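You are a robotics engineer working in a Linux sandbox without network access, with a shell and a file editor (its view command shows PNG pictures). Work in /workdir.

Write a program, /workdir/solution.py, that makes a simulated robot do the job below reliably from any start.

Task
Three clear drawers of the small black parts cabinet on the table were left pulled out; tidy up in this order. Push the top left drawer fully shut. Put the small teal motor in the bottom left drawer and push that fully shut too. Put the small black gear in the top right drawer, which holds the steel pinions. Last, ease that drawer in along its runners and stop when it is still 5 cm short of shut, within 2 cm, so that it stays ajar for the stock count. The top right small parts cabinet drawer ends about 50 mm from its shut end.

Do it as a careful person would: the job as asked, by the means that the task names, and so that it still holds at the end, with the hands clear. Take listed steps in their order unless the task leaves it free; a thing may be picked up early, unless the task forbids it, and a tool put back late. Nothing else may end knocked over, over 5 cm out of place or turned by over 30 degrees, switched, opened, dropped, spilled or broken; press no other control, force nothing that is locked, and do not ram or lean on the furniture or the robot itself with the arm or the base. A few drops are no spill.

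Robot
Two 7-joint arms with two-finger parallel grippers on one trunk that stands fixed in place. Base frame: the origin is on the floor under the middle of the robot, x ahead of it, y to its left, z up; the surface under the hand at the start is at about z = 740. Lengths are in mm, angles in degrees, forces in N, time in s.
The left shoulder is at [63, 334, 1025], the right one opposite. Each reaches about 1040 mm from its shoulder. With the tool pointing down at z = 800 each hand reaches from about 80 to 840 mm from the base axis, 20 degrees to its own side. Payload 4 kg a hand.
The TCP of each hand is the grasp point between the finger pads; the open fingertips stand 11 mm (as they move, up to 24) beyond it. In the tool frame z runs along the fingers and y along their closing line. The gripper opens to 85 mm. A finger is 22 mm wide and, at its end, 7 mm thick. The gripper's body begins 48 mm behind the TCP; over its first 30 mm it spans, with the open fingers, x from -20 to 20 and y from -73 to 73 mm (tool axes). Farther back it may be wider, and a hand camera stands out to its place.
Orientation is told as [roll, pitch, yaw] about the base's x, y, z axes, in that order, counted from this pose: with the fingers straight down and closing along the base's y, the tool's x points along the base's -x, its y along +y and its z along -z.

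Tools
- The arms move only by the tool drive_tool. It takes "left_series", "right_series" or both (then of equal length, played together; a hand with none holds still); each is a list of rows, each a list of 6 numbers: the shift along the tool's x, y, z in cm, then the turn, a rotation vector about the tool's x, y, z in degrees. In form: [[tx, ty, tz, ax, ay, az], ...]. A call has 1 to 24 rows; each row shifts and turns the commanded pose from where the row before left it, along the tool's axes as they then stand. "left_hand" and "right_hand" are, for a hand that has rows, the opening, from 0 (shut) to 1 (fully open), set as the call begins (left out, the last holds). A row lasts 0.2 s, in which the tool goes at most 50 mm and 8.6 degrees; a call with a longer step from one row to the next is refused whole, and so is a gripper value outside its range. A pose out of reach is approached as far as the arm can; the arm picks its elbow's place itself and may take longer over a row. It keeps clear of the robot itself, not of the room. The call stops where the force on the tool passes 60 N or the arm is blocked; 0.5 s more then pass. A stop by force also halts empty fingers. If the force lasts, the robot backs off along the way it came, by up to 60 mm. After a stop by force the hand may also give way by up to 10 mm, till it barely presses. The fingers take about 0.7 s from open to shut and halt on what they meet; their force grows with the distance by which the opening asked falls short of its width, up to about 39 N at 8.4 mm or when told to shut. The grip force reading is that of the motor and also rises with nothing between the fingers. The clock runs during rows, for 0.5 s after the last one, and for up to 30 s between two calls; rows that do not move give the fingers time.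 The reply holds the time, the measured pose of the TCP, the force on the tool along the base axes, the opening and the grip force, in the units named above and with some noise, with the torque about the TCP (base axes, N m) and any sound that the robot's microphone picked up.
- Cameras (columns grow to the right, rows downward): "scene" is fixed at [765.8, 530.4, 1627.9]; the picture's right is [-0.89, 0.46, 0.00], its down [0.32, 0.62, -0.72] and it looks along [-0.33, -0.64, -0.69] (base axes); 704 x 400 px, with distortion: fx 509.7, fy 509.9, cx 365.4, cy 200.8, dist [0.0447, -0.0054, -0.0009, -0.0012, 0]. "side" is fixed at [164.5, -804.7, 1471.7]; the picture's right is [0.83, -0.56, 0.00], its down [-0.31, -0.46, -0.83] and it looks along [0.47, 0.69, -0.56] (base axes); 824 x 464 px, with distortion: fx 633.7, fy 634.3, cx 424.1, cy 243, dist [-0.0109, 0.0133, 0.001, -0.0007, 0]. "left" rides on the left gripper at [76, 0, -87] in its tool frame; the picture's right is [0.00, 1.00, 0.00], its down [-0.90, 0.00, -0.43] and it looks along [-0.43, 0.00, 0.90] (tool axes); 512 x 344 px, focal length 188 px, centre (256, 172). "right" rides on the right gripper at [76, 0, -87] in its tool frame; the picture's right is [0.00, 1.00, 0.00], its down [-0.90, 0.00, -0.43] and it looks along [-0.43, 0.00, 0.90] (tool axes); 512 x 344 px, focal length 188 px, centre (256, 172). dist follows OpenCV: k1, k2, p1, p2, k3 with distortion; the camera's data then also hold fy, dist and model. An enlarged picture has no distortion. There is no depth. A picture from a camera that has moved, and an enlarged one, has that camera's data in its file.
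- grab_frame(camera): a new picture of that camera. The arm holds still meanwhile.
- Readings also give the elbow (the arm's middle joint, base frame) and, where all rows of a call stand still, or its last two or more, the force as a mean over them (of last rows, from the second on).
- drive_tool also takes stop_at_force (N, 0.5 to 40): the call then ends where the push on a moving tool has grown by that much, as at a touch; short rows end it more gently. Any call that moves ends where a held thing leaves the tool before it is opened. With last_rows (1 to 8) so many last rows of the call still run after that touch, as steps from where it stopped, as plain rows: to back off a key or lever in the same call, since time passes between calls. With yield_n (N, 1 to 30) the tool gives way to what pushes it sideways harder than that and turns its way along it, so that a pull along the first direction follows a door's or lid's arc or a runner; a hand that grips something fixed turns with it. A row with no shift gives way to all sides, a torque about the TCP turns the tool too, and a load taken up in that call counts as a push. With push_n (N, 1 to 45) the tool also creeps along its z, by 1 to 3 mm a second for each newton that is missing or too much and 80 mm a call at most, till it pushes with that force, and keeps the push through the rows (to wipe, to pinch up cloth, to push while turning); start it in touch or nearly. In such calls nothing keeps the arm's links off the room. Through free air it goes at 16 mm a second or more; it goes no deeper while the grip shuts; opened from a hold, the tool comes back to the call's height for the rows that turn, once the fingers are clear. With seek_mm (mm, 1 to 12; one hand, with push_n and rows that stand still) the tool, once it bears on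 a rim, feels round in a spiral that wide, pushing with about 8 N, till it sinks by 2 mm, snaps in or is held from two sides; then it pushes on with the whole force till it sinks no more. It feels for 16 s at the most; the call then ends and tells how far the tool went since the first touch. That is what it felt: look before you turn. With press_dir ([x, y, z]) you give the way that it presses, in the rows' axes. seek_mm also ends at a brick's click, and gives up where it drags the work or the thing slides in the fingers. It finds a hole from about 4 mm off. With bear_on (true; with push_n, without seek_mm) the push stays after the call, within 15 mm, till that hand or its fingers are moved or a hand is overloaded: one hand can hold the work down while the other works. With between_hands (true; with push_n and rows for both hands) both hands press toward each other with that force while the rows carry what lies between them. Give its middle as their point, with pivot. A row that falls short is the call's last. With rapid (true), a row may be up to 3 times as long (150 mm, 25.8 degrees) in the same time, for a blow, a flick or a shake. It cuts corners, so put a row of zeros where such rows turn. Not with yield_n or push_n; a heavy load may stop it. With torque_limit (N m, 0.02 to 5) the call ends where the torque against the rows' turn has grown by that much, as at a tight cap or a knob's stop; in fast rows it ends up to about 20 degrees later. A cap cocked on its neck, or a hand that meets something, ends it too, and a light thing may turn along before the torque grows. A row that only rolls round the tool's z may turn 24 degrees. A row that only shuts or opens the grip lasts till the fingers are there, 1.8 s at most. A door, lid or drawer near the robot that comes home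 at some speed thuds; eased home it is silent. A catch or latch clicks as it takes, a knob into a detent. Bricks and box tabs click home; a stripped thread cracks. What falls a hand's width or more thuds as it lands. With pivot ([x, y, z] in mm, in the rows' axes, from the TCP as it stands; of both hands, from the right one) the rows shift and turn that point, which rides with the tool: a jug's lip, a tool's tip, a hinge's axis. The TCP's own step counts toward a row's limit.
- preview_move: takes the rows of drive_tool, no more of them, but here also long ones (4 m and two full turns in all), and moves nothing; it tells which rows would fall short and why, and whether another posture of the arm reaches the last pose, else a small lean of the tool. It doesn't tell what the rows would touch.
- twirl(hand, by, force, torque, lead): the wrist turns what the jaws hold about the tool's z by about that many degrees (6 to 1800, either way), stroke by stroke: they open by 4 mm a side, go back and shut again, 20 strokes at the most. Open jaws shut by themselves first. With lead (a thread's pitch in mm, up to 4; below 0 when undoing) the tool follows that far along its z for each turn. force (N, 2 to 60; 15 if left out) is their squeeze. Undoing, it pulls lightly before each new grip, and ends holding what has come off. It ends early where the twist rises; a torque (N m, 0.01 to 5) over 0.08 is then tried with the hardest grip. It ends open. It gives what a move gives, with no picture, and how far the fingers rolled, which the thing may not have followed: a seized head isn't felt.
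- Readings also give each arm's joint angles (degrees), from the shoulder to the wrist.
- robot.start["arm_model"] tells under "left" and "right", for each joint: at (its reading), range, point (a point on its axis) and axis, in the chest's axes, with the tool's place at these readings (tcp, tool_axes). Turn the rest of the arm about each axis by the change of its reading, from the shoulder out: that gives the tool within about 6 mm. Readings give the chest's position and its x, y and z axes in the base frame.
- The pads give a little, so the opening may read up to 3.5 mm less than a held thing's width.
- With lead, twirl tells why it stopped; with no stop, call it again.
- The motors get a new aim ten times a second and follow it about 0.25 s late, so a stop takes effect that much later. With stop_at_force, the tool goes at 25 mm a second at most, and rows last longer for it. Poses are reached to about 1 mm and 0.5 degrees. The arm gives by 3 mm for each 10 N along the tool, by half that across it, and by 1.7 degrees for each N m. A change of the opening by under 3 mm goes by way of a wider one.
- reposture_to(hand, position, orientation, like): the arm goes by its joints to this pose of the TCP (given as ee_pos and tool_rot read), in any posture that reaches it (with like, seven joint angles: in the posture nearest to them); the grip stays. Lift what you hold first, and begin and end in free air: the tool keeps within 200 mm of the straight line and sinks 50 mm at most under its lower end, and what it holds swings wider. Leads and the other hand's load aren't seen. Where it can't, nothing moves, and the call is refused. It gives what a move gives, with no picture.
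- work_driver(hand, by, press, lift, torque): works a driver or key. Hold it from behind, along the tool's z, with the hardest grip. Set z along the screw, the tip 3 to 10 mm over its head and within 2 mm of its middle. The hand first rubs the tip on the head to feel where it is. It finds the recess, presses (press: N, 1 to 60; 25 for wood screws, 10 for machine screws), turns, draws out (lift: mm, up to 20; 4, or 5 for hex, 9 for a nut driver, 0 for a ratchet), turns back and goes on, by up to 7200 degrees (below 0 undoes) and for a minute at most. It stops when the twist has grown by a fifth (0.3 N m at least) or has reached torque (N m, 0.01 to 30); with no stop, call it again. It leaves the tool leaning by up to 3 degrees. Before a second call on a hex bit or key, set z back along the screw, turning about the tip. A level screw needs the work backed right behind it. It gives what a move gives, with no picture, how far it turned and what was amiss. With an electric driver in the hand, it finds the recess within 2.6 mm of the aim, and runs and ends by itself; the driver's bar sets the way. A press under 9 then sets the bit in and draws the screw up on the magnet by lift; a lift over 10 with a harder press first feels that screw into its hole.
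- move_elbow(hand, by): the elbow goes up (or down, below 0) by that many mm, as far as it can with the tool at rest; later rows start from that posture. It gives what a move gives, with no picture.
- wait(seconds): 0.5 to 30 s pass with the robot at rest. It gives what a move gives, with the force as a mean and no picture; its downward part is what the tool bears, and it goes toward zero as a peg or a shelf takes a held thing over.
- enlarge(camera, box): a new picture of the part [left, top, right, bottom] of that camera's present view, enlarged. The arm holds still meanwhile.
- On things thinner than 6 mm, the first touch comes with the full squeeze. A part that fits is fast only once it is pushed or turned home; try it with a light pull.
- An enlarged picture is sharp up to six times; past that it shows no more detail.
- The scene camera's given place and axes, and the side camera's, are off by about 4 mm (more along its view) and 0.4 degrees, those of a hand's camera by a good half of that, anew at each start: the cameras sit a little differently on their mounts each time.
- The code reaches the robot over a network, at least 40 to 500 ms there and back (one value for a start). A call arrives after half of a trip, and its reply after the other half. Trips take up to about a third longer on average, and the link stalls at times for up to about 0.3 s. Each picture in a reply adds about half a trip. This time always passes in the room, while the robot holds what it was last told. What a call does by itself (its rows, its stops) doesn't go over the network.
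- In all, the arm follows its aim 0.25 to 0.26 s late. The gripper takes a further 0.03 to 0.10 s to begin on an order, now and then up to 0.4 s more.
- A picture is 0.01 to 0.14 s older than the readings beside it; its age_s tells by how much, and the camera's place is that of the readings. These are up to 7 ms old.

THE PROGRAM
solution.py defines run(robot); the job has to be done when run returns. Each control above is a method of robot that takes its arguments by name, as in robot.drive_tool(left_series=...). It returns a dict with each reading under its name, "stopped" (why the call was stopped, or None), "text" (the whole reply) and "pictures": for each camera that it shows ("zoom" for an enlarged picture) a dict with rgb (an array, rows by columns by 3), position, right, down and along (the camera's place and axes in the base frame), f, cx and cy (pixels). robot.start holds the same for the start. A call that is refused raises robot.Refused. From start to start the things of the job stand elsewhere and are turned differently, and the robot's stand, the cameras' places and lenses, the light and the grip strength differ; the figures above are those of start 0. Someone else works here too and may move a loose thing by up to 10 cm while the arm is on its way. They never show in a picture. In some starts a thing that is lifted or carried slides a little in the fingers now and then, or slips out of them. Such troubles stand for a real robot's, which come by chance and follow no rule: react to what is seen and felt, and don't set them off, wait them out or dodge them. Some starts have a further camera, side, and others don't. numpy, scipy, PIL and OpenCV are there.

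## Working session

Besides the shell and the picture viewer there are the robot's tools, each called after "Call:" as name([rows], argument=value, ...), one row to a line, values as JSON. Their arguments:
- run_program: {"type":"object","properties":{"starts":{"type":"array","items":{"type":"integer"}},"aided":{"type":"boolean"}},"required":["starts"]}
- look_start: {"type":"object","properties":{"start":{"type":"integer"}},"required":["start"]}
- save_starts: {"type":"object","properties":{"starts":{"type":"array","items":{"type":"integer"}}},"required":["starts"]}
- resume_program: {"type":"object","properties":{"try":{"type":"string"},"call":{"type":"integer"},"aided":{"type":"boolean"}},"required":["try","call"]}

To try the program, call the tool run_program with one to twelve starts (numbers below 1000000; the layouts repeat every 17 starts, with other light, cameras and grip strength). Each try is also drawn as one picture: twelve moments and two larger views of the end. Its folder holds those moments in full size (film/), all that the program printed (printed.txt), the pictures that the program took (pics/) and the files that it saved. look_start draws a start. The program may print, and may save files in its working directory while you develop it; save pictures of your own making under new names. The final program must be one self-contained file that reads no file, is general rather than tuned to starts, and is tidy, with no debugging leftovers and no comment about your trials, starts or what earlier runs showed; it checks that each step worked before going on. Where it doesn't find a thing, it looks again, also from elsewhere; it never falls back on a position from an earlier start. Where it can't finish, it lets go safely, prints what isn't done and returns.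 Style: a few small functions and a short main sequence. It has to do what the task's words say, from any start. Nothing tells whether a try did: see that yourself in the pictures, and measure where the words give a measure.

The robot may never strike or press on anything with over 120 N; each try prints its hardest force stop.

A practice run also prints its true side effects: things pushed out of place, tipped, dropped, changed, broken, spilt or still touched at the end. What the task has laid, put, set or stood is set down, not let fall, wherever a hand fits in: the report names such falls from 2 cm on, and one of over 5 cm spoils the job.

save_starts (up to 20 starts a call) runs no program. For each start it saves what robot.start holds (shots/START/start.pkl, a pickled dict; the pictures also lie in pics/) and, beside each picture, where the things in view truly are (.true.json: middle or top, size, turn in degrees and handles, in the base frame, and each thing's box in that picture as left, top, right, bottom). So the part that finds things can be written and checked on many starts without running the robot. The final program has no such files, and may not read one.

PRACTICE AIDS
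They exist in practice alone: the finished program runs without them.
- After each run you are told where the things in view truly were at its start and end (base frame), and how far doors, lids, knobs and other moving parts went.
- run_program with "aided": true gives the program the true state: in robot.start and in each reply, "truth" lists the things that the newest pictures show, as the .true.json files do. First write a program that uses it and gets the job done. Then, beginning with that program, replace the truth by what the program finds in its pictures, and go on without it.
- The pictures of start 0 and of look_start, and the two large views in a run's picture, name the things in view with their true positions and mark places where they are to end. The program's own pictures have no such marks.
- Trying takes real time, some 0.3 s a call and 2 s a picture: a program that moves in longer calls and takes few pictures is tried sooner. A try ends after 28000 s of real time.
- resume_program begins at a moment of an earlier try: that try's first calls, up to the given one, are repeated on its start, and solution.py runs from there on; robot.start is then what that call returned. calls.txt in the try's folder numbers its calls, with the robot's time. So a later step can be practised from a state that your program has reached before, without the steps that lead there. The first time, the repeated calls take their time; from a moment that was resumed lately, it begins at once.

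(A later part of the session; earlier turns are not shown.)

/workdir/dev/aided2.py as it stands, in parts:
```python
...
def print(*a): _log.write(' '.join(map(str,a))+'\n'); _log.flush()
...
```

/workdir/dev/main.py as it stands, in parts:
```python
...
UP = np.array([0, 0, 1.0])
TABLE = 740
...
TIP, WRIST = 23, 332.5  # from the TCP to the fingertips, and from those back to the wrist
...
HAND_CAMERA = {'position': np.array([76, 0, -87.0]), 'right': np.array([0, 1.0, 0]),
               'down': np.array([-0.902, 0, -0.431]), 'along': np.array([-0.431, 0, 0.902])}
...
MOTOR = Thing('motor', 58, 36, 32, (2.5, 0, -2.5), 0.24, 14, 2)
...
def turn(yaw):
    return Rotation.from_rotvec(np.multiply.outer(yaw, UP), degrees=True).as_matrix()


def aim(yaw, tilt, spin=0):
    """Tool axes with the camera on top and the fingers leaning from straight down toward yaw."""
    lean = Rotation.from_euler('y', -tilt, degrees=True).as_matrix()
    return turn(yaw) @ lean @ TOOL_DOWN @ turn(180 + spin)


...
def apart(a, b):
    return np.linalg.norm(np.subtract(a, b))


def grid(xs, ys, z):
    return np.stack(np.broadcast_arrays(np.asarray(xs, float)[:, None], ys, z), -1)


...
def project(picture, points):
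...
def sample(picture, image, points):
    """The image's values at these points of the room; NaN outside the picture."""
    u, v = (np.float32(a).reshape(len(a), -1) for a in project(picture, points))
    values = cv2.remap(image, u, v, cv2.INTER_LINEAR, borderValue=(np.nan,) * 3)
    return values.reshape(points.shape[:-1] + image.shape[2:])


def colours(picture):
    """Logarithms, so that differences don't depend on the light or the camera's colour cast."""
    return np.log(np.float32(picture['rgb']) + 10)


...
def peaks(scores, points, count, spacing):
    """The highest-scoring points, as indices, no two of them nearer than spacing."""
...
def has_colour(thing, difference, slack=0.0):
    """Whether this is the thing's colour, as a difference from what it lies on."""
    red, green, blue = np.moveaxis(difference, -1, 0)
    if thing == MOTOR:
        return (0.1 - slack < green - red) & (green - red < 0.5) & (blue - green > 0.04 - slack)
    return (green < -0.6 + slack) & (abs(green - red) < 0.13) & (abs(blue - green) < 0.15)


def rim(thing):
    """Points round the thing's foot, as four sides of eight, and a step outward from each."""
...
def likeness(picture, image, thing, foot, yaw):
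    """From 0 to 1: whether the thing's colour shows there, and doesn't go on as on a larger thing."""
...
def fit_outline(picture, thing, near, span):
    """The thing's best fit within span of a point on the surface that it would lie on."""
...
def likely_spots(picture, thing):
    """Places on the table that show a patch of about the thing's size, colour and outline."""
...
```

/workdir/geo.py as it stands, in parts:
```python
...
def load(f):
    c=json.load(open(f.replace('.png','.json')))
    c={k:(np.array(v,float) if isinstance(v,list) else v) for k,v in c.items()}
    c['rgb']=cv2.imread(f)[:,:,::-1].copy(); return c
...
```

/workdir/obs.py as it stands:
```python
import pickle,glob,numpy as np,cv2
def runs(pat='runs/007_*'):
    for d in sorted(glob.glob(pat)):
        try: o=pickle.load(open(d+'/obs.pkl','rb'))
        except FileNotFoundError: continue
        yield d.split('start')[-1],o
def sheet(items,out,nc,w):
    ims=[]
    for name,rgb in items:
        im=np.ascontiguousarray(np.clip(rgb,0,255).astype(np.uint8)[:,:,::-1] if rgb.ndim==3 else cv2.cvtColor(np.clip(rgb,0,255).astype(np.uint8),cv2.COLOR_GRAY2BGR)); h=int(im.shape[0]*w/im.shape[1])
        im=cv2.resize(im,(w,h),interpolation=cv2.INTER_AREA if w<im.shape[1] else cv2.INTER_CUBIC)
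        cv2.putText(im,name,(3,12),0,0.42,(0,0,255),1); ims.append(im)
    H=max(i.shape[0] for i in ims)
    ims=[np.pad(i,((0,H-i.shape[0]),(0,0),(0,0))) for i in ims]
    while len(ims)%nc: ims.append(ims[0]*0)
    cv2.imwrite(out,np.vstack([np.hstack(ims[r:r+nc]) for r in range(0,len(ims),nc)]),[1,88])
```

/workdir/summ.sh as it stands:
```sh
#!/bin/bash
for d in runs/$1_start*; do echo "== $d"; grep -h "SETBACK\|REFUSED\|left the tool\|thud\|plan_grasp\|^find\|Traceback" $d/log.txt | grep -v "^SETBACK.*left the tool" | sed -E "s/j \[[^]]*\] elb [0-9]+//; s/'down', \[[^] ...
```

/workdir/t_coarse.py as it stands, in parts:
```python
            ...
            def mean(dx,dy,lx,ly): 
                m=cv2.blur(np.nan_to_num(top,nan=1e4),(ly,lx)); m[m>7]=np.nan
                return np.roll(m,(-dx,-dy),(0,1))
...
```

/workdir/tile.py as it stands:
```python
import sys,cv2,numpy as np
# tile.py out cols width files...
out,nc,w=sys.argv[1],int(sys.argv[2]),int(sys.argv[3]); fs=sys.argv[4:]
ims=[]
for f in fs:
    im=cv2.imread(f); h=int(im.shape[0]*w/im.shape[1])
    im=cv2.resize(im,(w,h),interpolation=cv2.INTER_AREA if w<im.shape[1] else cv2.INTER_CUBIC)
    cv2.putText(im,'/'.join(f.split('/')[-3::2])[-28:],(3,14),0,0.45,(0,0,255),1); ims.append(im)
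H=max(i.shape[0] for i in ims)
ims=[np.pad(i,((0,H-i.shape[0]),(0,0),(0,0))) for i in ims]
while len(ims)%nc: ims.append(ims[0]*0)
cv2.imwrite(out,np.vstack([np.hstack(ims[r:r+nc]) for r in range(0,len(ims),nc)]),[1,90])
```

Call:
run_program(starts=[67,68,69,70,71,72,73,76,77], aided=true)

```text
start 67: the program ran to its end; ended at 282 s after 162 calls; force stops 0; side effects: none; picture: runs/012_start67/film.png
truly, at the start (base frame, mm): top left small parts cabinet drawer middle [820.0, -223.0, 925.0], slid to 80.0 (shut 0.0, open 117.0); spare motor middle [315.0, 48.0, 756.0], turned 11.0 degrees; bottom left small parts cabinet drawer inside top [791.0, -223.0, 752.0], turned -90.0 degrees; bottom left small parts cabinet drawer middle [790.0, -223.0, 770.0], slid to 110.0 (shut 0.0, open 117.0); small spur gear middle [431.0, -125.0, 746.0], turned 164.0 degrees; top right small parts cabinet drawer inside top [791.0, -337.0, 906.0], turned -90.0 degrees; top right small parts cabinet drawer middle [790.0, -337.0, 925.0], slid to 110.0 (shut 0.0, open 117.0); parts scale tare button middle [524.0, -355.0, 759.0], slid to -0.0 (shut 0.0, open 2.0); nylon spacer middle [545.0, 90.0, 749.0], turned -90.0 degrees; pinion gear middle [748.0, -307.0, 912.0], turned 115.0 degrees; pinion gear middle [743.0, -338.0, 912.0], turned -9.0 degrees
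truly, at the end (base frame, mm): top left small parts cabinet drawer middle [900.0, -223.0, 925.0], slid to -0.0 (shut 0.0, open 117.0); spare motor middle [886.0, -228.0, 768.0], turned -109.0 degrees; bottom left small parts cabinet drawer inside top [901.0, -223.0, 752.0], turned -90.0 degrees; bottom left small parts cabinet drawer middle [900.0, -223.0, 770.0], slid to -0.0 (shut 0.0, open 117.0); small spur gear middle [861.0, -352.0, 918.0], turned 135.0 degrees; top right small parts cabinet drawer inside top [851.0, -337.0, 906.0], turned -90.0 degrees; top right small parts cabinet drawer middle [849.0, -337.0, 925.0], slid to 50.6 (shut 0.0, open 117.0)
truly, parts that move: top left small parts cabinet drawer slides from 0 (shut) to 117 (open) mm: 80 at the start, -0 to 80 on the way, -0 at the end; bottom left small parts cabinet drawer slides from 0 (shut) to 117 (open) mm: 110 at the start, -0 to 110 on the way, -0 at the end; top right small parts cabinet drawer slides from 0 (shut) to 117 (open) mm: 110 at the start, 50.6 to 113.6 on the way, 50.6 at the end; parts scale tare button slides from 0 (shut) to 2 (open) mm: -0 at the start, -0 to -0 on the way, -0 at the end; middle left small parts cabinet drawer slides from 0 (shut) to 117 (open) mm: 0 at the start, 0 to 0 on the way, 0 at the end
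Done; the top right drawer is open by 50 mm.

start 68: the program ran to its end; ended at 284 s after 162 calls; force stops 0; side effects: none; picture: runs/012_start68/film.png
truly, at the start (base frame, mm): top left small parts cabinet drawer middle [820.0, -223.0, 925.0], slid to 80.0 (shut 0.0, open 117.0); spare motor middle [415.0, 153.0, 756.0], turned -9.0 degrees; bottom left small parts cabinet drawer inside top [791.0, -223.0, 752.0], turned -90.0 degrees; bottom left small parts cabinet drawer middle [790.0, -223.0, 770.0], slid to 110.0 (shut 0.0, open 117.0); small spur gear middle [361.0, -146.0, 746.0], turned -40.0 degrees; top right small parts cabinet drawer inside top [791.0, -337.0, 906.0], turned -90.0 degrees; top right small parts cabinet drawer middle [790.0, -337.0, 925.0], slid to 110.0 (shut 0.0, open 117.0); parts scale tare button middle [524.0, -355.0, 759.0], slid to -0.0 (shut 0.0, open 2.0); nylon spacer middle [545.0, 90.0, 749.0], turned -90.0 degrees
truly, at the end (base frame, mm): top left small parts cabinet drawer middle [900.0, -223.0, 925.0], slid to -0.0 (shut 0.0, open 117.0); spare motor middle [882.0, -228.0, 768.0], turned -109.0 degrees; bottom left small parts cabinet drawer middle [900.0, -223.0, 770.0], slid to -0.0 (shut 0.0, open 117.0); small spur gear middle [863.0, -351.0, 913.0], turned -96.0 degrees; top right small parts cabinet drawer middle [849.0, -337.0, 925.0], slid to 50.5 (shut 0.0, open 117.0)
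truly, parts that move: top left small parts cabinet drawer slides from 0 (shut) to 117 (open) mm: 80 at the start, -0 to 80 on the way, -0 at the end; bottom left small parts cabinet drawer slides from 0 (shut) to 117 (open) mm: 110 at the start, -0 to 110 on the way, -0 at the end; top right small parts cabinet drawer slides from 0 (shut) to 117 (open) mm: 110 at the start, 50.5 to 111.3 on the way, 50.5 at the end; parts scale tare button slides from 0 (shut) to 2 (open) mm: -0 at the start, -0 to -0 on the way, -0 at the end; middle left small parts cabinet drawer slides from 0 (shut) to 117 (open) mm: 0 at the start, 0 to 0 on the way, 0 at the end; middle right small parts cabinet drawer slides from 0 (shut) to 117 (open) mm: 0 at the start, 0 to 0 on the way, 0 at the end
Done; the top right drawer is open by 50 mm.

start 69: the program ran to its end; ended at 263 s after 162 calls; force stops 0; side effects: none; picture: runs/012_start69/film.png
truly, at the start (base frame, mm): top left small parts cabinet drawer middle [920.0, -23.0, 925.0], slid to 80.0 (shut 0.0, open 117.0); spare motor middle [460.0, 239.0, 756.0], turned 89.0 degrees; bottom left small parts cabinet drawer inside top [891.0, -23.0, 752.0], turned -90.0 degrees; bottom left small parts cabinet drawer middle [890.0, -23.0, 770.0], slid to 110.0 (shut 0.0, open 117.0); small spur gear middle [578.0, 51.0, 746.0], turned -109.0 degrees; top right small parts cabinet drawer inside top [891.0, -137.0, 906.0], turned -90.0 degrees; top right small parts cabinet drawer middle [890.0, -137.0, 925.0], slid to 110.0 (shut 0.0, open 117.0)
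truly, at the end (base frame, mm): top left small parts cabinet drawer middle [1000.0, -23.0, 925.0], slid to -0.0 (shut 0.0, open 117.0); spare motor middle [983.0, -29.0, 768.0], turned 72.0 degrees; bottom left small parts cabinet drawer middle [1000.0, -23.0, 770.0], slid to -0.0 (shut 0.0, open 117.0); small spur gear middle [962.0, -150.0, 918.0], turned -138.0 degrees; top right small parts cabinet drawer inside top [951.0, -137.0, 906.0], turned -90.0 degrees; top right small parts cabinet drawer middle [950.0, -137.0, 925.0], slid to 50.2 (shut 0.0, open 117.0)
truly, parts that move: top left small parts cabinet drawer slides from 0 (shut) to 117 (open) mm: 80 at the start, -0 to 80 on the way, -0 at the end; bottom left small parts cabinet drawer slides from 0 (shut) to 117 (open) mm: 110 at the start, -0 to 110.4 on the way, -0 at the end; top right small parts cabinet drawer slides from 0 (shut) to 117 (open) mm: 110 at the start, 50.2 to 115.8 on the way, 50.2 at the end; parts scale tare button slides from 0 (shut) to 2 (open) mm: -0 at the start, -0 to -0 on the way, -0 at the end; middle left small parts cabinet drawer slides from 0 (shut) to 117 (open) mm: 0 at the start, 0 to 0 on the way, 0 at the end; light switch rocker turns from -7 (shut) to 7 (open) degrees: 7 at the start, 7 to 7 on the way, 7 at the end; middle right small parts cabinet drawer slides from 0 (shut) to 117 (open) mm: 0 at the start, 0 to 0 on the way, 0 at the end; bottom right small parts cabinet drawer slides from 0 (shut) to 117 (open) mm: 0 at the start, 0 to 0 on the way, 0 at the end
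Done; the top right drawer is open by 49 mm.

start 70: the program ran to its end; ended at 269 s after 162 calls; force stops 0; side effects: none; picture: runs/012_start70/film.png
truly, at the start (base frame, mm): top left small parts cabinet drawer middle [870.0, -73.0, 925.0], slid to 80.0 (shut 0.0, open 117.0); spare motor middle [326.0, 60.0, 756.0], turned 83.0 degrees; bottom left small parts cabinet drawer inside top [841.0, -73.0, 752.0], turned -90.0 degrees; bottom left small parts cabinet drawer middle [840.0, -73.0, 770.0], slid to 110.0 (shut 0.0, open 117.0); small spur gear middle [541.0, 120.0, 746.0], turned 85.0 degrees; top right small parts cabinet drawer inside top [841.0, -187.0, 906.0], turned -90.0 degrees; top right small parts cabinet drawer middle [840.0, -187.0, 925.0], slid to 110.0 (shut 0.0, open 117.0)
truly, at the end (base frame, mm): top left small parts cabinet drawer middle [950.0, -73.0, 925.0], slid to -0.0 (shut 0.0, open 117.0); spare motor middle [935.0, -78.0, 768.0], turned 74.0 degrees; bottom left small parts cabinet drawer middle [950.0, -73.0, 770.0], slid to -0.0 (shut 0.0, open 117.0); small spur gear middle [913.0, -199.0, 913.0], turned 82.0 degrees; top right small parts cabinet drawer inside top [900.0, -187.0, 906.0], turned -90.0 degrees; top right small parts cabinet drawer middle [899.0, -187.0, 925.0], slid to 51.1 (shut 0.0, open 117.0)
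truly, parts that move: top left small parts cabinet drawer slides from 0 (shut) to 117 (open) mm: 80 at the start, -0 to 80 on the way, -0 at the end; bottom left small parts cabinet drawer slides from 0 (shut) to 117 (open) mm: 110 at the start, -0 to 110.9 on the way, -0 at the end; top right small parts cabinet drawer slides from 0 (shut) to 117 (open) mm: 110 at the start, 51.1 to 111.6 on the way, 51.1 at the end; parts scale tare button slides from 0 (shut) to 2 (open) mm: -0 at the start, -0 to -0 on the way, -0 at the end; middle left small parts cabinet drawer slides from 0 (shut) to 117 (open) mm: 0 at the start, 0 to 0 on the way, 0 at the end; bottom right small parts cabinet drawer slides from 0 (shut) to 117 (open) mm: 0 at the start, 0 to 0 on the way, 0 at the end; middle right small parts cabinet drawer slides from 0 (shut) to 117 (open) mm: 0 at the start, 0 to 0 on the way, 0 at the end
Done; the top right drawer is open by 52 mm.

start 71: the program ran to its end; ended at 307 s after 193 calls; force stops 0; side effects: none; picture: runs/012_start71/film.png
truly, at the start (base frame, mm): top left small parts cabinet drawer middle [770.0, -73.0, 925.0], slid to 80.0 (shut 0.0, open 117.0); spare motor middle [382.0, 259.0, 756.0], turned -80.0 degrees; bottom left small parts cabinet drawer inside top [741.0, -73.0, 752.0], turned -90.0 degrees; bottom left small parts cabinet drawer middle [740.0, -73.0, 770.0], slid to 110.0 (shut 0.0, open 117.0); small spur gear middle [346.0, 26.0, 746.0], turned 30.0 degrees; top right small parts cabinet drawer inside top [741.0, -187.0, 906.0], turned -90.0 degrees; top right small parts cabinet drawer middle [740.0, -187.0, 925.0], slid to 110.0 (shut 0.0, open 117.0); screw tub middle [530.0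, 50.0, 758.0], turned -80.0 degrees
truly, at the end (base frame, mm): top left small parts cabinet drawer middle [850.0, -73.0, 925.0], slid to -0.0 (shut 0.0, open 117.0); spare motor middle [831.0, -78.0, 768.0], turned 70.0 degrees; bottom left small parts cabinet drawer middle [850.0, -73.0, 770.0], slid to -0.0 (shut 0.0, open 117.0); small spur gear middle [813.0, -199.0, 918.0], turned 31.0 degrees; top right small parts cabinet drawer inside top [801.0, -187.0, 906.0], turned -90.0 degrees; top right small parts cabinet drawer middle [799.0, -187.0, 925.0], slid to 51.0 (shut 0.0, open 117.0)
truly, parts that move: top left small parts cabinet drawer slides from 0 (shut) to 117 (open) mm: 80 at the start, -0 to 80 on the way, -0 at the end; bottom left small parts cabinet drawer slides from 0 (shut) to 117 (open) mm: 110 at the start, -0 to 110.1 on the way, -0 at the end; top right small parts cabinet drawer slides from 0 (shut) to 117 (open) mm: 110 at the start, 51 to 110 on the way, 51 at the end; parts scale tare button slides from 0 (shut) to 2 (open) mm: -0 at the start, -0 to -0 on the way, -0 at the end; middle left small parts cabinet drawer slides from 0 (shut) to 117 (open) mm: 0 at the start, 0 to 0 on the way, 0 at the end
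Done; the top right drawer is open by 52 mm.

start 72: the program ran to its end; ended at 318 s after 171 calls; force stops 0; side effects: none; picture: runs/012_start72/film.png
truly, at the start (base frame, mm): top left small parts cabinet drawer middle [770.0, -73.0, 925.0], slid to 80.0 (shut 0.0, open 117.0); spare motor middle [327.0, 139.0, 756.0], turned -136.0 degrees; bottom left small parts cabinet drawer inside top [741.0, -73.0, 752.0], turned -90.0 degrees; bottom left small parts cabinet drawer middle [740.0, -73.0, 770.0], slid to 110.0 (shut 0.0, open 117.0); small spur gear middle [431.0, 23.0, 746.0], turned -73.0 degrees; top right small parts cabinet drawer inside top [741.0, -187.0, 906.0], turned -90.0 degrees; top right small parts cabinet drawer middle [740.0, -187.0, 925.0], slid to 110.0 (shut 0.0, open 117.0); screw tub middle [530.0, 50.0, 758.0], turned -80.0 degrees
truly, at the end (base frame, mm): top left small parts cabinet drawer middle [850.0, -73.0, 925.0], slid to -0.0 (shut 0.0, open 117.0); spare motor middle [834.0, -79.0, 768.0], turned 71.0 degrees; bottom left small parts cabinet drawer middle [850.0, -73.0, 770.0], slid to -0.0 (shut 0.0, open 117.0); small spur gear middle [812.0, -200.0, 913.0], turned -111.0 degrees; top right small parts cabinet drawer inside top [800.0, -187.0, 906.0], turned -90.0 degrees; top right small parts cabinet drawer middle [798.0, -187.0, 925.0], slid to 51.5 (shut 0.0, open 117.0)
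truly, parts that move: top left small parts cabinet drawer slides from 0 (shut) to 117 (open) mm: 80 at the start, -0 to 80 on the way, -0 at the end; bottom left small parts cabinet drawer slides from 0 (shut) to 117 (open) mm: 110 at the start, -0 to 110 on the way, -0 at the end; top right small parts cabinet drawer slides from 0 (shut) to 117 (open) mm: 110 at the start, 51.5 to 113.9 on the way, 51.5 at the end; parts scale tare button slides from 0 (shut) to 2 (open) mm: -0 at the start, -0 to -0 on the way, -0 at the end; light switch rocker turns from -7 (shut) to 7 (open) degrees: 7 at the start, 7 to 7 on the way, 7 at the end; middle left small parts cabinet drawer slides from 0 (shut) to 117 (open) mm: 0 at the start, 0 to 0 on the way, 0 at the end; middle right small parts cabinet drawer slides from 0 (shut) to 117 (open) mm: 0 at the start, 0 to 0 on the way, 0 at the end
Done; the top right drawer is open by 51 mm.

start 73: the program ran to its end; ended at 146 s after 69 calls; force stops 0; side effects: none; picture: runs/012_start73/film.png
truly, at the start (base frame, mm): top left small parts cabinet drawer middle [820.0, 177.0, 925.0], slid to 80.0 (shut 0.0, open 117.0); spare motor middle [364.0, 512.0, 756.0], turned 53.0 degrees; bottom left small parts cabinet drawer inside top [792.0, 177.0, 752.0], turned -90.0 degrees; bottom left small parts cabinet drawer middle [790.0, 177.0, 770.0], slid to 110.0 (shut 0.0, open 117.0); small spur gear middle [353.0, 213.0, 746.0], turned -42.0 degrees; top right small parts cabinet drawer inside top [792.0, 63.0, 906.0], turned -90.0 degrees; top right small parts cabinet drawer middle [790.0, 63.0, 925.0], slid to 110.0 (shut 0.0, open 117.0); parts scale tare button middle [524.0, 45.0,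 759.0], slid to -0.0 (shut 0.0, open 2.0)
truly, at the end (base frame, mm): top left small parts cabinet drawer middle [900.0, 177.0, 925.0], slid to -0.0 (shut 0.0, open 117.0); spare motor middle [364.0, 512.0, 756.0], turned 53.0 degrees; bottom left small parts cabinet drawer inside top [792.0, 177.0, 752.0], turned -90.0 degrees; bottom left small parts cabinet drawer middle [790.0, 177.0, 770.0], slid to 110.0 (shut 0.0, open 117.0); small spur gear middle [353.0, 213.0, 746.0], turned -42.0 degrees; top right small parts cabinet drawer inside top [792.0, 63.0, 906.0], turned -90.0 degrees; top right small parts cabinet drawer middle [790.0, 63.0, 925.0], slid to 110.0 (shut 0.0, open 117.0); hand brush middle [610.0, -450.0, 999.0], turned -90.0 degrees
truly, parts that move: top left small parts cabinet drawer slides from 0 (shut) to 117 (open) mm: 80 at the start, -0 to 80 on the way, -0 at the end; bottom left small parts cabinet drawer slides from 0 (shut) to 117 (open) mm: 110 at the start, 110 to 110 on the way, 110 at the end; top right small parts cabinet drawer slides from 0 (shut) to 117 (open) mm: 110 at the start, 110 to 110 on the way, 110 at the end; parts scale tare button slides from 0 (shut) to 2 (open) mm: -0 at the start, -0 to -0 on the way, -0 at the end
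Stopped: the motor can't be found. Not done: put the motor in the bottom left drawer; shut the bottom left drawer; put the gear in the top right drawer; leave the top right drawer ajar

start 76: the program ran to its end; ended at 298 s after 174 calls; force stops 0; side effects: none; picture: runs/012_start76/film.png
truly, at the start (base frame, mm): top left small parts cabinet drawer middle [776.0, -455.0, 925.0], slid to 80.0 (shut 0.0, open 117.0); spare motor middle [476.0, -2.0, 756.0], turned -174.0 degrees; bottom left small parts cabinet drawer inside top [756.0, -435.0, 752.0], turned -135.0 degrees; bottom left small parts cabinet drawer middle [754.0, -433.0, 770.0], slid to 110.0 (shut 0.0, open 117.0); small spur gear middle [577.0, -106.0, 746.0], turned -177.0 degrees; top right small parts cabinet drawer inside top [675.0, -515.0, 906.0], turned -135.0 degrees; top right small parts cabinet drawer middle [674.0, -514.0, 925.0], slid to 110.0 (shut 0.0, open 117.0); pinion gear middle [624.0, -501.0, 912.0], turned 38.0 degrees; pinion gear middle [640.0, -482.0, 912.0], turned -54.0 degrees; pinion gear middle [641.0, -523.0, 912.0], turned -82.0 degrees; pinion gear middle [665.0, -463.0, 912.0], turned 70.0 degrees; hand brush middle [184.0, -750.0, 999.0], turned -135.0 degrees; pinion gear middle [665.0, -505.0, 912.0], turned -158.0 degrees
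truly, at the end (base frame, mm): top left small parts cabinet drawer middle [832.0, -511.0, 925.0], slid to -0.0 (shut 0.0, open 117.0); spare motor middle [816.0, -502.0, 768.0], turned 27.0 degrees; bottom left small parts cabinet drawer middle [832.0, -511.0, 770.0], slid to -0.0 (shut 0.0, open 117.0); small spur gear middle [718.0, -576.0, 913.0], turned 119.0 degrees; top right small parts cabinet drawer inside top [718.0, -558.0, 906.0], turned -135.0 degrees; top right small parts cabinet drawer middle [717.0, -557.0, 925.0], slid to 49.3 (shut 0.0, open 117.0)
truly, parts that move: top left small parts cabinet drawer slides from 0 (shut) to 117 (open) mm: 80 at the start, -0 to 80 on the way, -0 at the end; bottom left small parts cabinet drawer slides from 0 (shut) to 117 (open) mm: 110 at the start, -0 to 110 on the way, -0 at the end; top right small parts cabinet drawer slides from 0 (shut) to 117 (open) mm: 110 at the start, 49.3 to 115.5 on the way, 49.3 at the end; parts scale tare button slides from 0 (shut) to 2 (open) mm: -0 at the start, -0 to -0 on the way, -0 at the end; middle left small parts cabinet drawer slides from 0 (shut) to 117 (open) mm: 0 at the start, 0 to 0 on the way, 0 at the end; middle right small parts cabinet drawer slides from 0 (shut) to 117 (open) mm: 0 at the start, 0 to 0 on the way, 0 at the end
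Done; the top right drawer is open by 50 mm.

start 77: the program ran to its end; ended at 333 s after 224 calls; force stops 0; side effects: none; picture: runs/012_start77/film.png
truly, at the start (base frame, mm): top left small parts cabinet drawer middle [920.0, -423.0, 925.0], slid to 80.0 (shut 0.0, open 117.0); spare motor middle [504.0, -241.0, 756.0], turned -74.0 degrees; bottom left small parts cabinet drawer inside top [891.0, -423.0, 752.0], turned -90.0 degrees; bottom left small parts cabinet drawer middle [890.0, -423.0, 770.0], slid to 110.0 (shut 0.0, open 117.0); small spur gear middle [448.0, -361.0, 746.0], turned -68.0 degrees; top right small parts cabinet drawer inside top [891.0, -537.0, 906.0], turned -90.0 degrees; top right small parts cabinet drawer middle [890.0, -537.0, 925.0], slid to 110.0 (shut 0.0, open 117.0)
truly, at the end (base frame, mm): top left small parts cabinet drawer middle [1000.0, -423.0, 925.0], slid to -0.0 (shut 0.0, open 117.0); spare motor middle [983.0, -428.0, 768.0], turned -108.0 degrees; bottom left small parts cabinet drawer inside top [1001.0, -423.0, 752.0], turned -90.0 degrees; bottom left small parts cabinet drawer middle [1000.0, -423.0, 770.0], slid to -0.0 (shut 0.0, open 117.0); small spur gear middle [965.0, -548.0, 913.0], turned -121.0 degrees; top right small parts cabinet drawer inside top [952.0, -537.0, 906.0], turned -90.0 degrees; top right small parts cabinet drawer middle [951.0, -537.0, 925.0], slid to 49.1 (shut 0.0, open 117.0)
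truly, parts that move: top left small parts cabinet drawer slides from 0 (shut) to 117 (open) mm: 80 at the start, -0 to 80 on the way, -0 at the end; bottom left small parts cabinet drawer slides from 0 (shut) to 117 (open) mm: 110 at the start, -0 to 110 on the way, -0 at the end; top right small parts cabinet drawer slides from 0 (shut) to 117 (open) mm: 110 at the start, 49.1 to 110.2 on the way, 49.1 at the end; parts scale tare button slides from 0 (shut) to 2 (open) mm: -0 at the start, -0 to -0 on the way, -0 at the end; middle left small parts cabinet drawer slides from 0 (shut) to 117 (open) mm: 0 at the start, 0 to 0 on the way, 0 at the end
Done; the top right drawer is open by 48 mm.
```

```bash
cd /workdir; ./summ.sh 012; grep -v "^  #" runs/012_start73/log.txt | cut -c1-220; ls runs/012_start73/pics
```

```text
== runs/012_start67
find#53 ([316.5, 51.5, 740.0], -76.5, ([315.0, 48.0, 756.0], 11.0, 0))
plan_grasp#54 ('right', 'az', 104, 'lean', 20, 'tilt', 15, 'legs', 5)
find#115 ([427.0, -124.0, 740.0], -10.0, ([431.0, -125.0, 746.0], 164.0, 0))
plan_grasp#116 ('right', 'az', 30, 'lean', 16, 'tilt', 15, 'legs', 5)
== runs/012_start68
find#53 ([415.0, 153.5, 740.0], 80.5, ([415.0, 153.0, 756.0], -9.0, 0))
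plan_grasp#54 ('right', 'az', 80, 'lean', 20, 'tilt', 15, 'legs', 5)
find#115 ([359.0, -148.5, 740.0], 6.0, ([361.0, -146.0, 746.0], -40.0, 0))
plan_grasp#116 ('right', 'az', 62, 'lean', 16, 'tilt', 15, 'legs', 5)
== runs/012_start69
find#53 ([461.5, 239.0, 740.0], -1.5, ([460.0, 239.0, 756.0], 89.0, 0))
plan_grasp#54 ('left', 'az', -2, 'lean', 26, 'tilt', 15, 'legs', 5)
find#115 ([578.5, 50.5, 740.0], 2.0, ([578.0, 51.0, 746.0], -109.0, 0))
plan_grasp#116 ('right', 'az', 37, 'lean', 25, 'tilt', 15, 'legs', 5)
== runs/012_start70
find#53 ([327.0, 59.0, 740.0], -5.5, ([326.0, 60.0, 756.0], 83.0, 0))
plan_grasp#54 ('left', 'az', -5, 'lean', 20, 'tilt', 15, 'legs', 5)
find#115 ([542.0, 119.5, 740.0], -10.0, ([541.0, 120.0, 746.0], 85.0, 0))
plan_grasp#116 ('right', 'az', 13, 'lean', 16, 'tilt', 15, 'legs', 5)
== runs/012_start71
find#54 ([378.0, 260.5, 740.0], 9.5, ([382.0, 259.0, 756.0], -80.0, 0))
plan_grasp#55 ('left', 'az', -171, 'lean', 20, 'tilt', 15, 'legs', 5)
find#117 ([345.0, 30.0, 740.0], -12.0, ([346.0, 26.0, 746.0], 30.0, 0))
plan_grasp#118 ('right', 'az', 52, 'lean', 16, 'tilt', 15, 'legs', 5)
SETBACK the gear is not where it was
find#146 ([398.5, -60.0, 740.0], 10.0, ([400.0, -56.0, 746.0], 38.0, 0))
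plan_grasp#147 ('right', 'az', 9, 'lean', 16, 'tilt', 15, 'legs', 5)
== runs/012_start72
find#61 ([329.0, 138.0, 740.0], -45.0, ([327.0, 139.0, 756.0], -136.0, 0))
plan_grasp#62 ('left', 'az', 135, 'lean', 20, 'tilt', 15, 'legs', 5)
find#124 ([434.5, 21.5, 740.0], -6.0, ([431.0, 23.0, 746.0], -73.0, 0))
plan_grasp#125 ('right', 'az', 44, 'lean', 16, 'tilt', 15, 'legs', 5)
== runs/012_start73
SETBACK the motor can't be found
== runs/012_start76
find#64 ([473.0, 0.0, 740.0], -84.5, ([476.0, -2.0, 756.0], -174.0, 0))
plan_grasp#65 ('right', 'az', 96, 'lean', 20, 'tilt', 15, 'legs', 5)
find#127 ([574.0, -108.0, 740.0], -2.0, ([577.0, -106.0, 746.0], -177.0, 0))
plan_grasp#128 ('right', 'az', 24, 'lean', 16, 'tilt', 15, 'legs', 5)
== runs/012_start77
find#65 ([503.5, -241.0, 740.0], 17.0, ([504.0, -241.0, 756.0], -74.0, 0))
plan_grasp#66 ('right', 'az', 17, 'lean', 20, 'tilt', 15, 'legs', 5)
SETBACK the motor is not where it was
find#101 ([553.5, -210.0, 740.0], 4.0, ([556.0, -210.0, 756.0], -86.0, 0))
plan_grasp#102 ('right', 'az', 4, 'lean', 20, 'tilt', 15, 'legs', 5)
find#177 ([447.5, -361.5, 740.0], 4.0, ([448.0, -361.0, 746.0], -68.0, 0))
plan_grasp#178 ('right', 'az', 56, 'lean', 25, 'tilt', 15, 'legs', 5)
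mount_error[#5 0.2s] [1.0, 0.9, 6.2]
mount_error[#6 0.1s] [2.0, -0.3, 1.8]
cabinet_guesses[#12 0.9s] ['[838.9, 122.4] yaw -5 None', '[815.0, -265.0] yaw 0 None', '[534.6, -257.6] yaw -5 None']
read_labels[#13 1.6s] ('[830.9, 118.7] yaw 0.0 [80.5, 110.0, 110.5]', [0.1, 0.37, 0.19, 0.37], [80.0, 110.0, 110.0])
read_labels[#24 1.6s] ('[831.4, 119.7] yaw 0.0 [80.5, 110.5, 110.0]', [0.37, 0.53, 0.3, 0.19], [80.0, 110.0, 110.0])
read_labels[#42 1.6s] ('[830.1, 119.7] yaw 0.0 [0.5, 109.5, 109.0]', [0.94, 0.51, 0.29, 0.42], [-0.0, 110.0, 110.0])
recognise[#49 0.1s] ('motor', 'near', [775.0, 177.0, 752.0], 'no', [750.9, 215.2, 751.5], 0.0, 0.0, ([364.0, 512.0, 756.0], 53.0, 0))
recognise[#51 0.1s] ('motor', 'near', [362.0, 516.0, 740.0], 'YES', [362.0, 512.5, 740.0], -37.5, 0.47, ([364.0, 512.0, 756.0], 53.0, 0))
recognise[#60 0.1s] ('motor', 'near', [362.0, 509.0, 740.0], 'YES', [367.5, 508.5, 740.0], -37.5, 0.28, ([364.0, 512.0, 756.0], 53.0, 0))
SETBACK the motor can't be found
000_left.json
000_left.png
000_right.json
000_right.png
000_scene.json
000_scene.png
000_side.json
000_side.png
007_left.json
007_left.png
008_right.json
008_right.png
012_left.json
012_left.png
013_right.json
013_right.png
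014_scene.json
014_scene.png
015_side.json
015_side.png
016_zoom.json
016_zoom.png
026_left.json
026_left.png
027_zoom.json
027_zoom.png
050_left.json
050_left.png
051_zoom.json
051_zoom.png
059_left.json
059_left.png
060_zoom.json
060_zoom.png
065_left.json
065_left.png
066_zoom.json
066_zoom.png
067_right.json
067_right.png
071_left.json
071_left.png
072_right.json
072_right.png
075_left.json
075_left.png
076_zoom.json
076_zoom.png
078_right.json
078_right.png
081_left.json
081_left.png
083_right.json
083_right.png
```

View /workdir/runs/012_start73/film.png

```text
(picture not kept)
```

```bash
cd /workdir; P=runs/012_start73/pics; python3 tile.py v/a.jpg 4 400 $P/065_left.png $P/071_left.png $P/075_left.png $P/081_left.png $P/067_right.png $P/072_right.png $P/078_right.png $P/083_right.png $P/066_zoom.png $P/076_zoom.png; for f in 065_left 071_left 075_left 081_left; do python3 -c "
import json;d=json.load(open('$P/$f.json'));print(d.get('position'))"; done
```

```text
[455.3, 369.1, 1336.5]
[540.7, 215.1, 1401.5]
[480.0, 328.5, 1401.0]
[597.0, 180.0, 1394.1]
```

View /workdir/v/a.jpg

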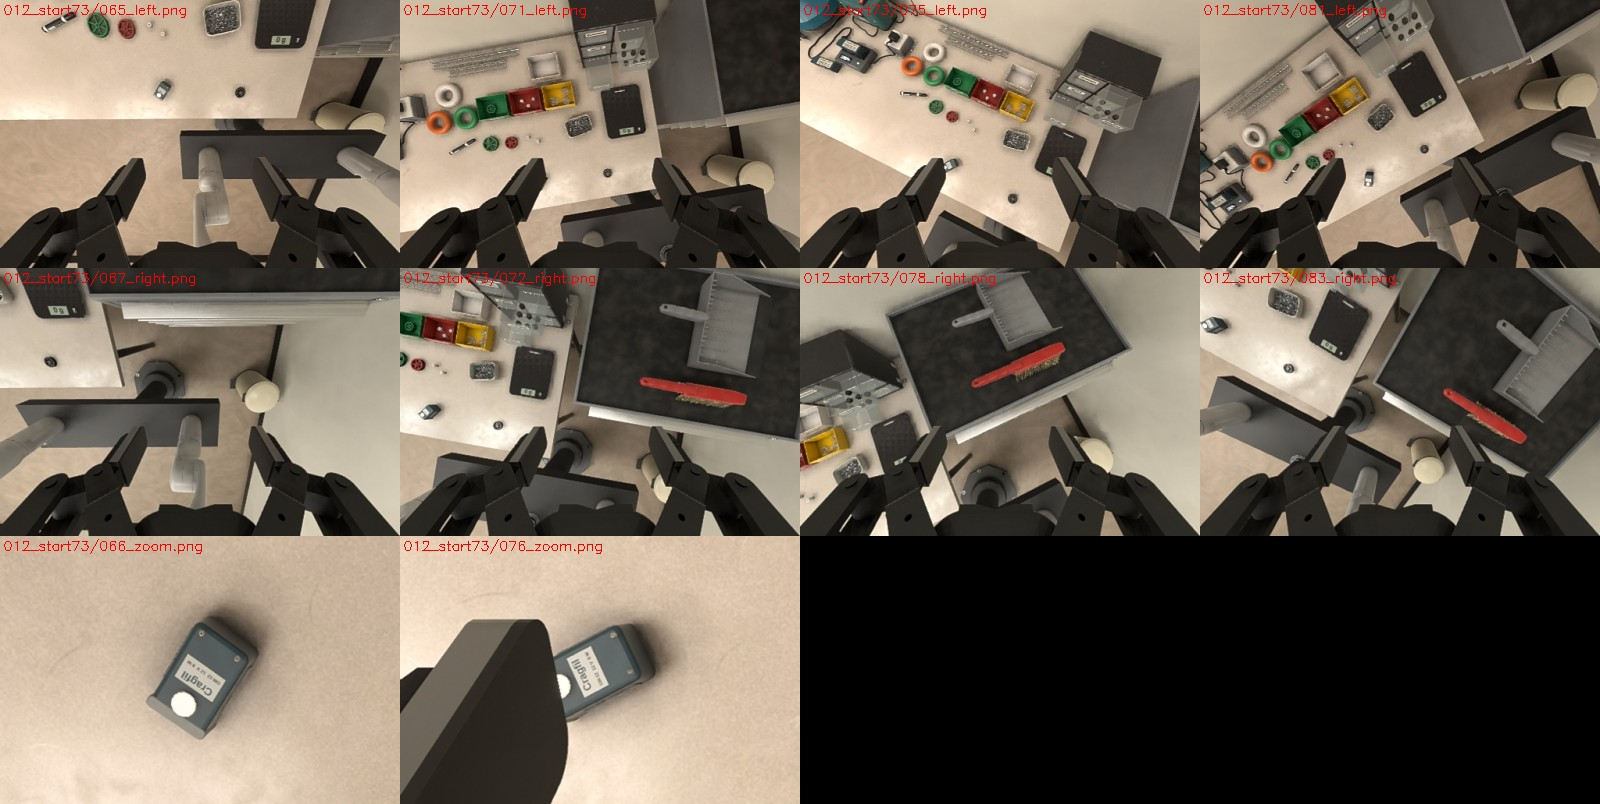

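```bash
cd /workdir; cat recs.py; cat t_spots2.py | head -60; cat > t_dbg.py <<'E'
import sys, json, numpy as np, cv2
sys.path.insert(0,'dev')
from main import *
from PIL import Image
def load(f):
    d=json.load(open(f+'.json')); p={k:(np.array(v,float) if isinstance(v,list) else v) for k,v in d.items()}
    p['rgb']=np.array(Image.open(f+'.png').convert('RGB')); return p
P='runs/012_start73/pics/'
thing=MOTOR; true=np.array([364,512,740.])
for n in ['065_left','075_left','081_left','072_right','083_right']:
    picture=load(P+n)
    points = grid(np.arange(150, 1050, 4), np.arange(-800, 800, 4), TABLE)
    plan = sample(picture, colours(picture), points + thing.height / 2 * UP)
    plan = cv2.GaussianBlur(plan, (0, 0), thing.length / 18)
    ring = (turn(np.arange(0, 360, 30)) @ [(thing.length + thing.height + 8) / 8, 0, 0])[:, :2]
    around = np.array([np.roll(plan, step, (0, 1)) for step in ring.round().astype(int)])
    contrast = np.sort(np.nan_to_num((around - plan) @ thing.shade), 0)
    s0 = np.minimum(contrast[:6], 0.9).mean(0) * (contrast[4] > 0.2)
    diff=plan - np.sort(around, 0)[8]
    scores = s0*has_colour(thing, diff, slack=0.06)
    near=np.linalg.norm(points-true,axis=-1)<20
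    i=np.unravel_index(np.where(near,np.nan_to_num(s0),-1).argmax(),s0.shape)
    print(n,'s0',s0[i].round(2),'score',np.nanmax(scores[near]).round(2),'diff',diff[i].round(2), 'c',contrast[:,i[0],i[1]].round(2))
    pk=list(peaks(scores, points, 30, thing.length))
    print('  rank',[k for k,i in enumerate(pk) if apart(points[i],true)<30])
    f=fit_outline(picture,thing,true,15); print('  fit',f.foot,f.yaw,f.clarity)
    image = cv2.GaussianBlur(colours(picture), (0, 0), 0.5)
    foot,yaw=f.foot,f.yaw
    top = np.concatenate([rim(thing)[0] * k for k in (0.5, 0.7, 0.85)]).reshape(-1, 3) @ turn(yaw).T
    own = sample(picture, image, foot + top + thing.height * UP)
    own = own[np.argsort(own @ thing.shade)[:len(own) // 2]].mean(0)
    ring = turn(np.arange(0, 360, 3))[:, :2, 0] @ [picture['right'], picture['down']]
    around = sample(picture, image, foot + thing.height / 2 * UP + (thing.length / 2 + 25) * ring)
    ground = np.nanpercentile(around, 50, axis=0)
    d=own-ground; print('  g-r',d[1]-d[0],'b-g',d[2]-d[1], likeness(picture,image,thing,foot,yaw))
    print('  spots',likely_spots(picture,thing))
E
python3 t_dbg.py
```

```text
from t_off import *
TH={'motor':MOTOR,'gear':GEAR}
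def recs(pat):
    for f in sorted(glob.glob(pat+'/rec.pkl')):
        with open(f,'rb') as h:
            while True:
                try: p,n,near,span,t=pickle.load(h)
                except EOFError: break
                yield f.split('/')[1],p,TH[n],near,span,t
def draw(p,th,foot,yaw,im=None,col=(255,0,0)):
    im=p['rgb'].copy() if im is None else im
    e,o=rim(th); ax=turn(yaw).T; pts=e@ax+foot; out=o@ax
    pts[...,2]+=th.height*(np.sum(out*(p['position']-pts),-1)<0)
    u,v=project(p,pts.reshape(-1,3))
    for a,b in zip(u,v): cv2.circle(im,(int(a),int(b)),max(2,im.shape[1]//160),col,-1)
    return im
from t_off import *
from geo import load
data=[]
for s,o in cruns():
    for th,n in NAME.items():
        for b in o['obs']:
            if b['tag']=='park' and n in b['truth']: data.append((th,b['pic'],b['truth'][n]['centre'][:2]))
hard=[(GEAR,load(f'runs/008_start34/pics/{f}.png'),(647,-409)) for f in ['163_right','175_scene','192_right','204_right','217_right']]
def rank(th,p,c):
    S=likely_spots(p,th)
    return next((i for i,q in enumerate(S) if apart(q[:2],c)<30),-1),len(S)
t=time.time()
print('hard',[rank(*d) for d in hard],[round(float(fit_outline(p,th,np.array([*c,740.]),15).clarity),2) for th,p,c in hard],time.time()-t)
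for th in (MOTOR,GEAR):
    R=[rank(*d) for d in data if d[0]==th]
    print('   ',th.name,''.join('-' if r<0 else '%x'%r for r,n in R),''.join(str(n) for r,n in R))
    print([round(float(fit_outline(p,th,np.array([*c,740.]),15).clarity),2) for t,p,c in data if t==th])
065_left s0 0.3 score 0.3 diff [-0.45 -0.38 -0.34] c [0.25 0.27 0.28 0.33 0.34 0.37 0.38 0.38 0.39 0.39 0.41 0.41]
  rank [0]
  fit [363.5 514.  740. ] -35.5 0.2291656732559204
  g-r 0.12861538 b-g 0.092849255 1.0
  spots [array([363.5, 514. , 740. ])]
075_left s0 0.34 score 0.34 diff [-0.48 -0.39 -0.33] c [0.28 0.32 0.35 0.36 0.36 0.38 0.38 0.4  0.4  0.4  0.41 0.42]
  rank [0]
  fit [358.5 509.5 740. ] 15.0 0.1511622816324234
  g-r 0.115288734 b-g 0.08264494 0.975
  spots [array([359.5, 511.5, 740. ])]
081_left s0 0.21 score 0.21 diff [-0.57 -0.5  -0.45] c [0.18 0.18 0.22 0.23 0.24 0.24 0.26 0.28 0.28 0.29 0.29 0.3 ]
  rank [0]
  fit [358.5 513.5 740. ] -40.5 0.0
  g-r 0.06772995 b-g 0.055891037 0.0
  spots []
072_right s0 0.29 score 0.29 diff [-0.72 -0.66 -0.6 ] c [0.21 0.21 0.28 0.31 0.37 0.37 0.41 0.42 0.42 0.43 0.43 0.44]
  rank [0]
  fit [358.5 519.  740. ] -19.0 0.0
  g-r 0.08902359 b-g 0.06712532 0.0
  spots []
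083_right s0 0.09 score 0.0 diff [nan nan nan] c [0.   0.   0.   0.   0.28 0.28 0.31 0.32 0.34 0.34 0.35 0.37]
  rank []
  fit [358.5 517.5 740. ] -24.5 0.1382630616426468
  g-r 0.10572004 b-g 0.07305384 1.0
  spots []
```

```bash
cd /workdir; cp dev/main.py dev/main_v2.py; cat t_off.py; cat t_thr.py; cat > t_cov.py <<'E'
import sys, json, numpy as np, cv2
sys.path.insert(0,'dev')
from main import *
from PIL import Image
rgb=np.array(Image.open('runs/012_start73/pics/065_left.png').convert('RGB'))
mask=np.zeros(rgb.shape[:2],np.uint8)
poly=np.array([(0,344),(0,300),(60,262),(118,250),(140,225),(160,200),(187,203),(187,240),(165,290),(175,320),(200,305),(312,305),(337,320),(347,290),(325,240),(325,203),(352,200),(372,225),(394,250),(452,262),(512,300),(512,344)])
cv2.fillPoly(mask,[poly],1)
def cam(tip,axes):
    tcp=tip-TIP*axes[:,2]
    return dict(position=tcp+axes@HAND_CAMERA['position'],right=axes@HAND_CAMERA['right'],down=axes@HAND_CAMERA['down'],along=axes@HAND_CAMERA['along'],f=188,cx=256,cy=172)
def views(L):
    V=[]
    for l in L:
        for side in (1,-1):
            if l is None: V.append(cam(np.array([380,370*side,1250-23.]),aim(0,0)))
            else:
                x,y,inward,tilt=l; V.append(cam(np.array([x,y*side,1270.]),aim(-inward*side,tilt)))
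    return V
def cover(L):
    V=views(L); xs=np.arange(750,240,-50); ys=np.arange(700,-701,-50)
    pts=grid(xs,ys,750.)
    vis=[]
    for c in V:
        ok=np.ones(pts.shape[:2],bool)
        for d in [(0,0,0),(45,0,0),(-45,0,0),(0,45,0),(0,-45,0)]:
            u,v=project(c,pts+d); inside=(u>0)&(u<511)&(v>0)&(v<343)
            ok&=inside&(mask[np.clip(v,0,343).astype(int),np.clip(u,0,511).astype(int)]==0)
        ok&=np.linalg.norm(pts-c['position'],axis=-1)<1000
        vis.append(ok)
    pairs=sum((vis[i]&vis[j]).astype(int) for i in range(len(V)) for j in range(i) if apart(V[i]['position'],V[j]['position'])>=150)
    n=sum(v.astype(int) for v in vis)
    print('      '+' '.join('%3d'%(y//10) for y in ys))
    for x,r,q in zip(xs,n,pairs): print('%4d  '%x+' '.join('%3s'%(str(a)+('!' if b==0 else '')) for a,b in zip(r,q)))
if __name__=='__main__':
    cover((None, (520, 220, 10, 25), (480, 330, -25, 35), (560, 200, 35, 10)))
E
python3 t_cov.py
```

```text
import sys,time,warnings; sys.path.insert(0,'dev'); warnings.simplefilter('ignore')
from obs import *; from main import *
NAME={MOTOR:'spare motor',GEAR:'small spur gear'}
def cruns(pat='runs/007_*'):
    for s,o in runs(pat):
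        cams={}
        for b in o['obs']:
            if b['tag']=='park' and b['cam'] in('left','right'):
                cams[b['cam']]=Camera(None,b['cam']); cams[b['cam']].error=np.array(mount_error(b['pic']))
        for b in o['obs']:
            if b['cam'] in cams: b['pic']=cams[b['cam']].corrected(b['pic'])
        yield s,o
if __name__=='__main__':
  for s,o in cruns():
    c,yaw=o['cab']; t=time.time(); O=o['obs']
    print(s,'zoom axes',np.abs(np.subtract(O[0]['pic']['along'],O[1]['pic']['along'])).max().round(3))
    g=cabinet_guesses([b['pic'] for b in O if b['tag']=='survey'])
    print('  guess',(g[0].origin-c).round(),g[0].yaw,round(time.time()-t,1))
    b=[b for b in O if b['tag']=='zclose'][0]; cab,q=read_labels(b['pic'],g[0]); print('  close',(cab.origin-c).round(1),cab.yaw,list(map(float,cab.openings.values())),np.round(list(q.values()),2))
    for th,n in NAME.items():
        print('  ',th.name,[(b['cam'],[int(apart(p[:2],b['truth'][n]['centre'][:2])) for p in likely_spots(b['pic'],th)]) for b in O if b['tag']=='park'])
    b=[b for b in O if b['tag']=='zpinions'][0]; print('  spot',free_spot(b['pic'],cab,TOP_RIGHT),recognise(b['pic'],GEAR,cab.at(-55,-57,166),45) is not None)
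from recs import *
import sys
S={MOTOR:[],GEAR:[]}; seen=set()
for run,p,th,near,span,t in recs(sys.argv[1]):
    key=(run,th.name,*np.round(near/30),*np.round(p['position']/60),t and round(t[0][0]/20))
    if key in seen or not t: continue
    seen.add(key)
    f=fit_outline(p,th,near,span); e=apart(f.foot[:2],t[0][:2]); true=apart(near[:2],t[0][:2])<(35 if span==25 else 60) and abs(near[2]-t[0][2])<45
    S[th].append((true,round(float(f.clarity),2),run[-2:],round(e),span,p,f))
for th in S:
    T=sorted([r for r in S[th] if r[0]],key=lambda r:r[1]); F=sorted([r for r in S[th] if not r[0]],key=lambda r:-r[1])
    print(th.name,'true',len(T),[r[1:5] for r in T[:12]]); print('   false',len(F),[r[1:5] for r in F[:12]])
    sheet([(f'{r[0]} {r[1]} {r[2]}',draw(r[5],th,r[6].foot,r[6].yaw)) for r in T[:6]+F[:12]],f'v/thr_{th.name}.jpg',6,240)
       70  65  60  55  50  45  40  35  30  25  20  15  10   5   0  -5 -10 -15 -20 -25 -30 -35 -40 -45 -50 -55 -60 -65 -70
 750    3   3   3   3   4   4   4   5   5   5   5   5   6   6   6   6   6   5   5   5   5   5   4   4   4   3   3   3   3
 700    3   3   3   3   4   4   4   5   5   5   6   6   6   6   6   6   6   6   6   5   5   5   4   4   4   3   3   3   3
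 650    3   3   3   3   4   4   5   5   5   6   6   6   6   5   4   5   6   6   6   6   5   5   5   4   4   3   3   3   3
 600    3  2!   3   3   4   4   4   4   5   5   6   6   4   4   4   4   4   6   6   5   5   4   4   4   4   3   3  2!  2!
 550    3   3   3   3   5   5   6   6   6   7   7   7   6   6   6   6   6   6   7   6   6   6   6   5   5   3   3   3   3
 500    3   3  2!  2!   4   6   6   6   6   7   7   7   6   6   6   6   6   7   7   7   6   6   6   6   4  2!  2!   3   3
 450    3  2!  2!   3   5   5   6   6   7   7   7   7   7   6   6   6   6   7   7   7   7   6   6   5   5   4  2!  2!   3
 400   2!  2!  1!   3   5   5   6   6   7   7   7   7   6   6   4   5   6   7   7   7   7   6   6   5   5   2  1!  2!  2!
 350   2!  1!   2   2   4   5   6   7   7   7   7   6   6   5   5   5   6   6   7   7   7   7   6   5   4   2   2  1!  2!
 300    3   2   2   2   4   6   6   7   7   7   7   6   6   4   4   4   6   6   7   7   7   7   6   6   4   2   2   2   3
 250    3   2   2   2   4   5   7   7   7   7   6   5   5   4   4   4   5   5   6   7   7   7   7   5   4   2   2   2   3
```

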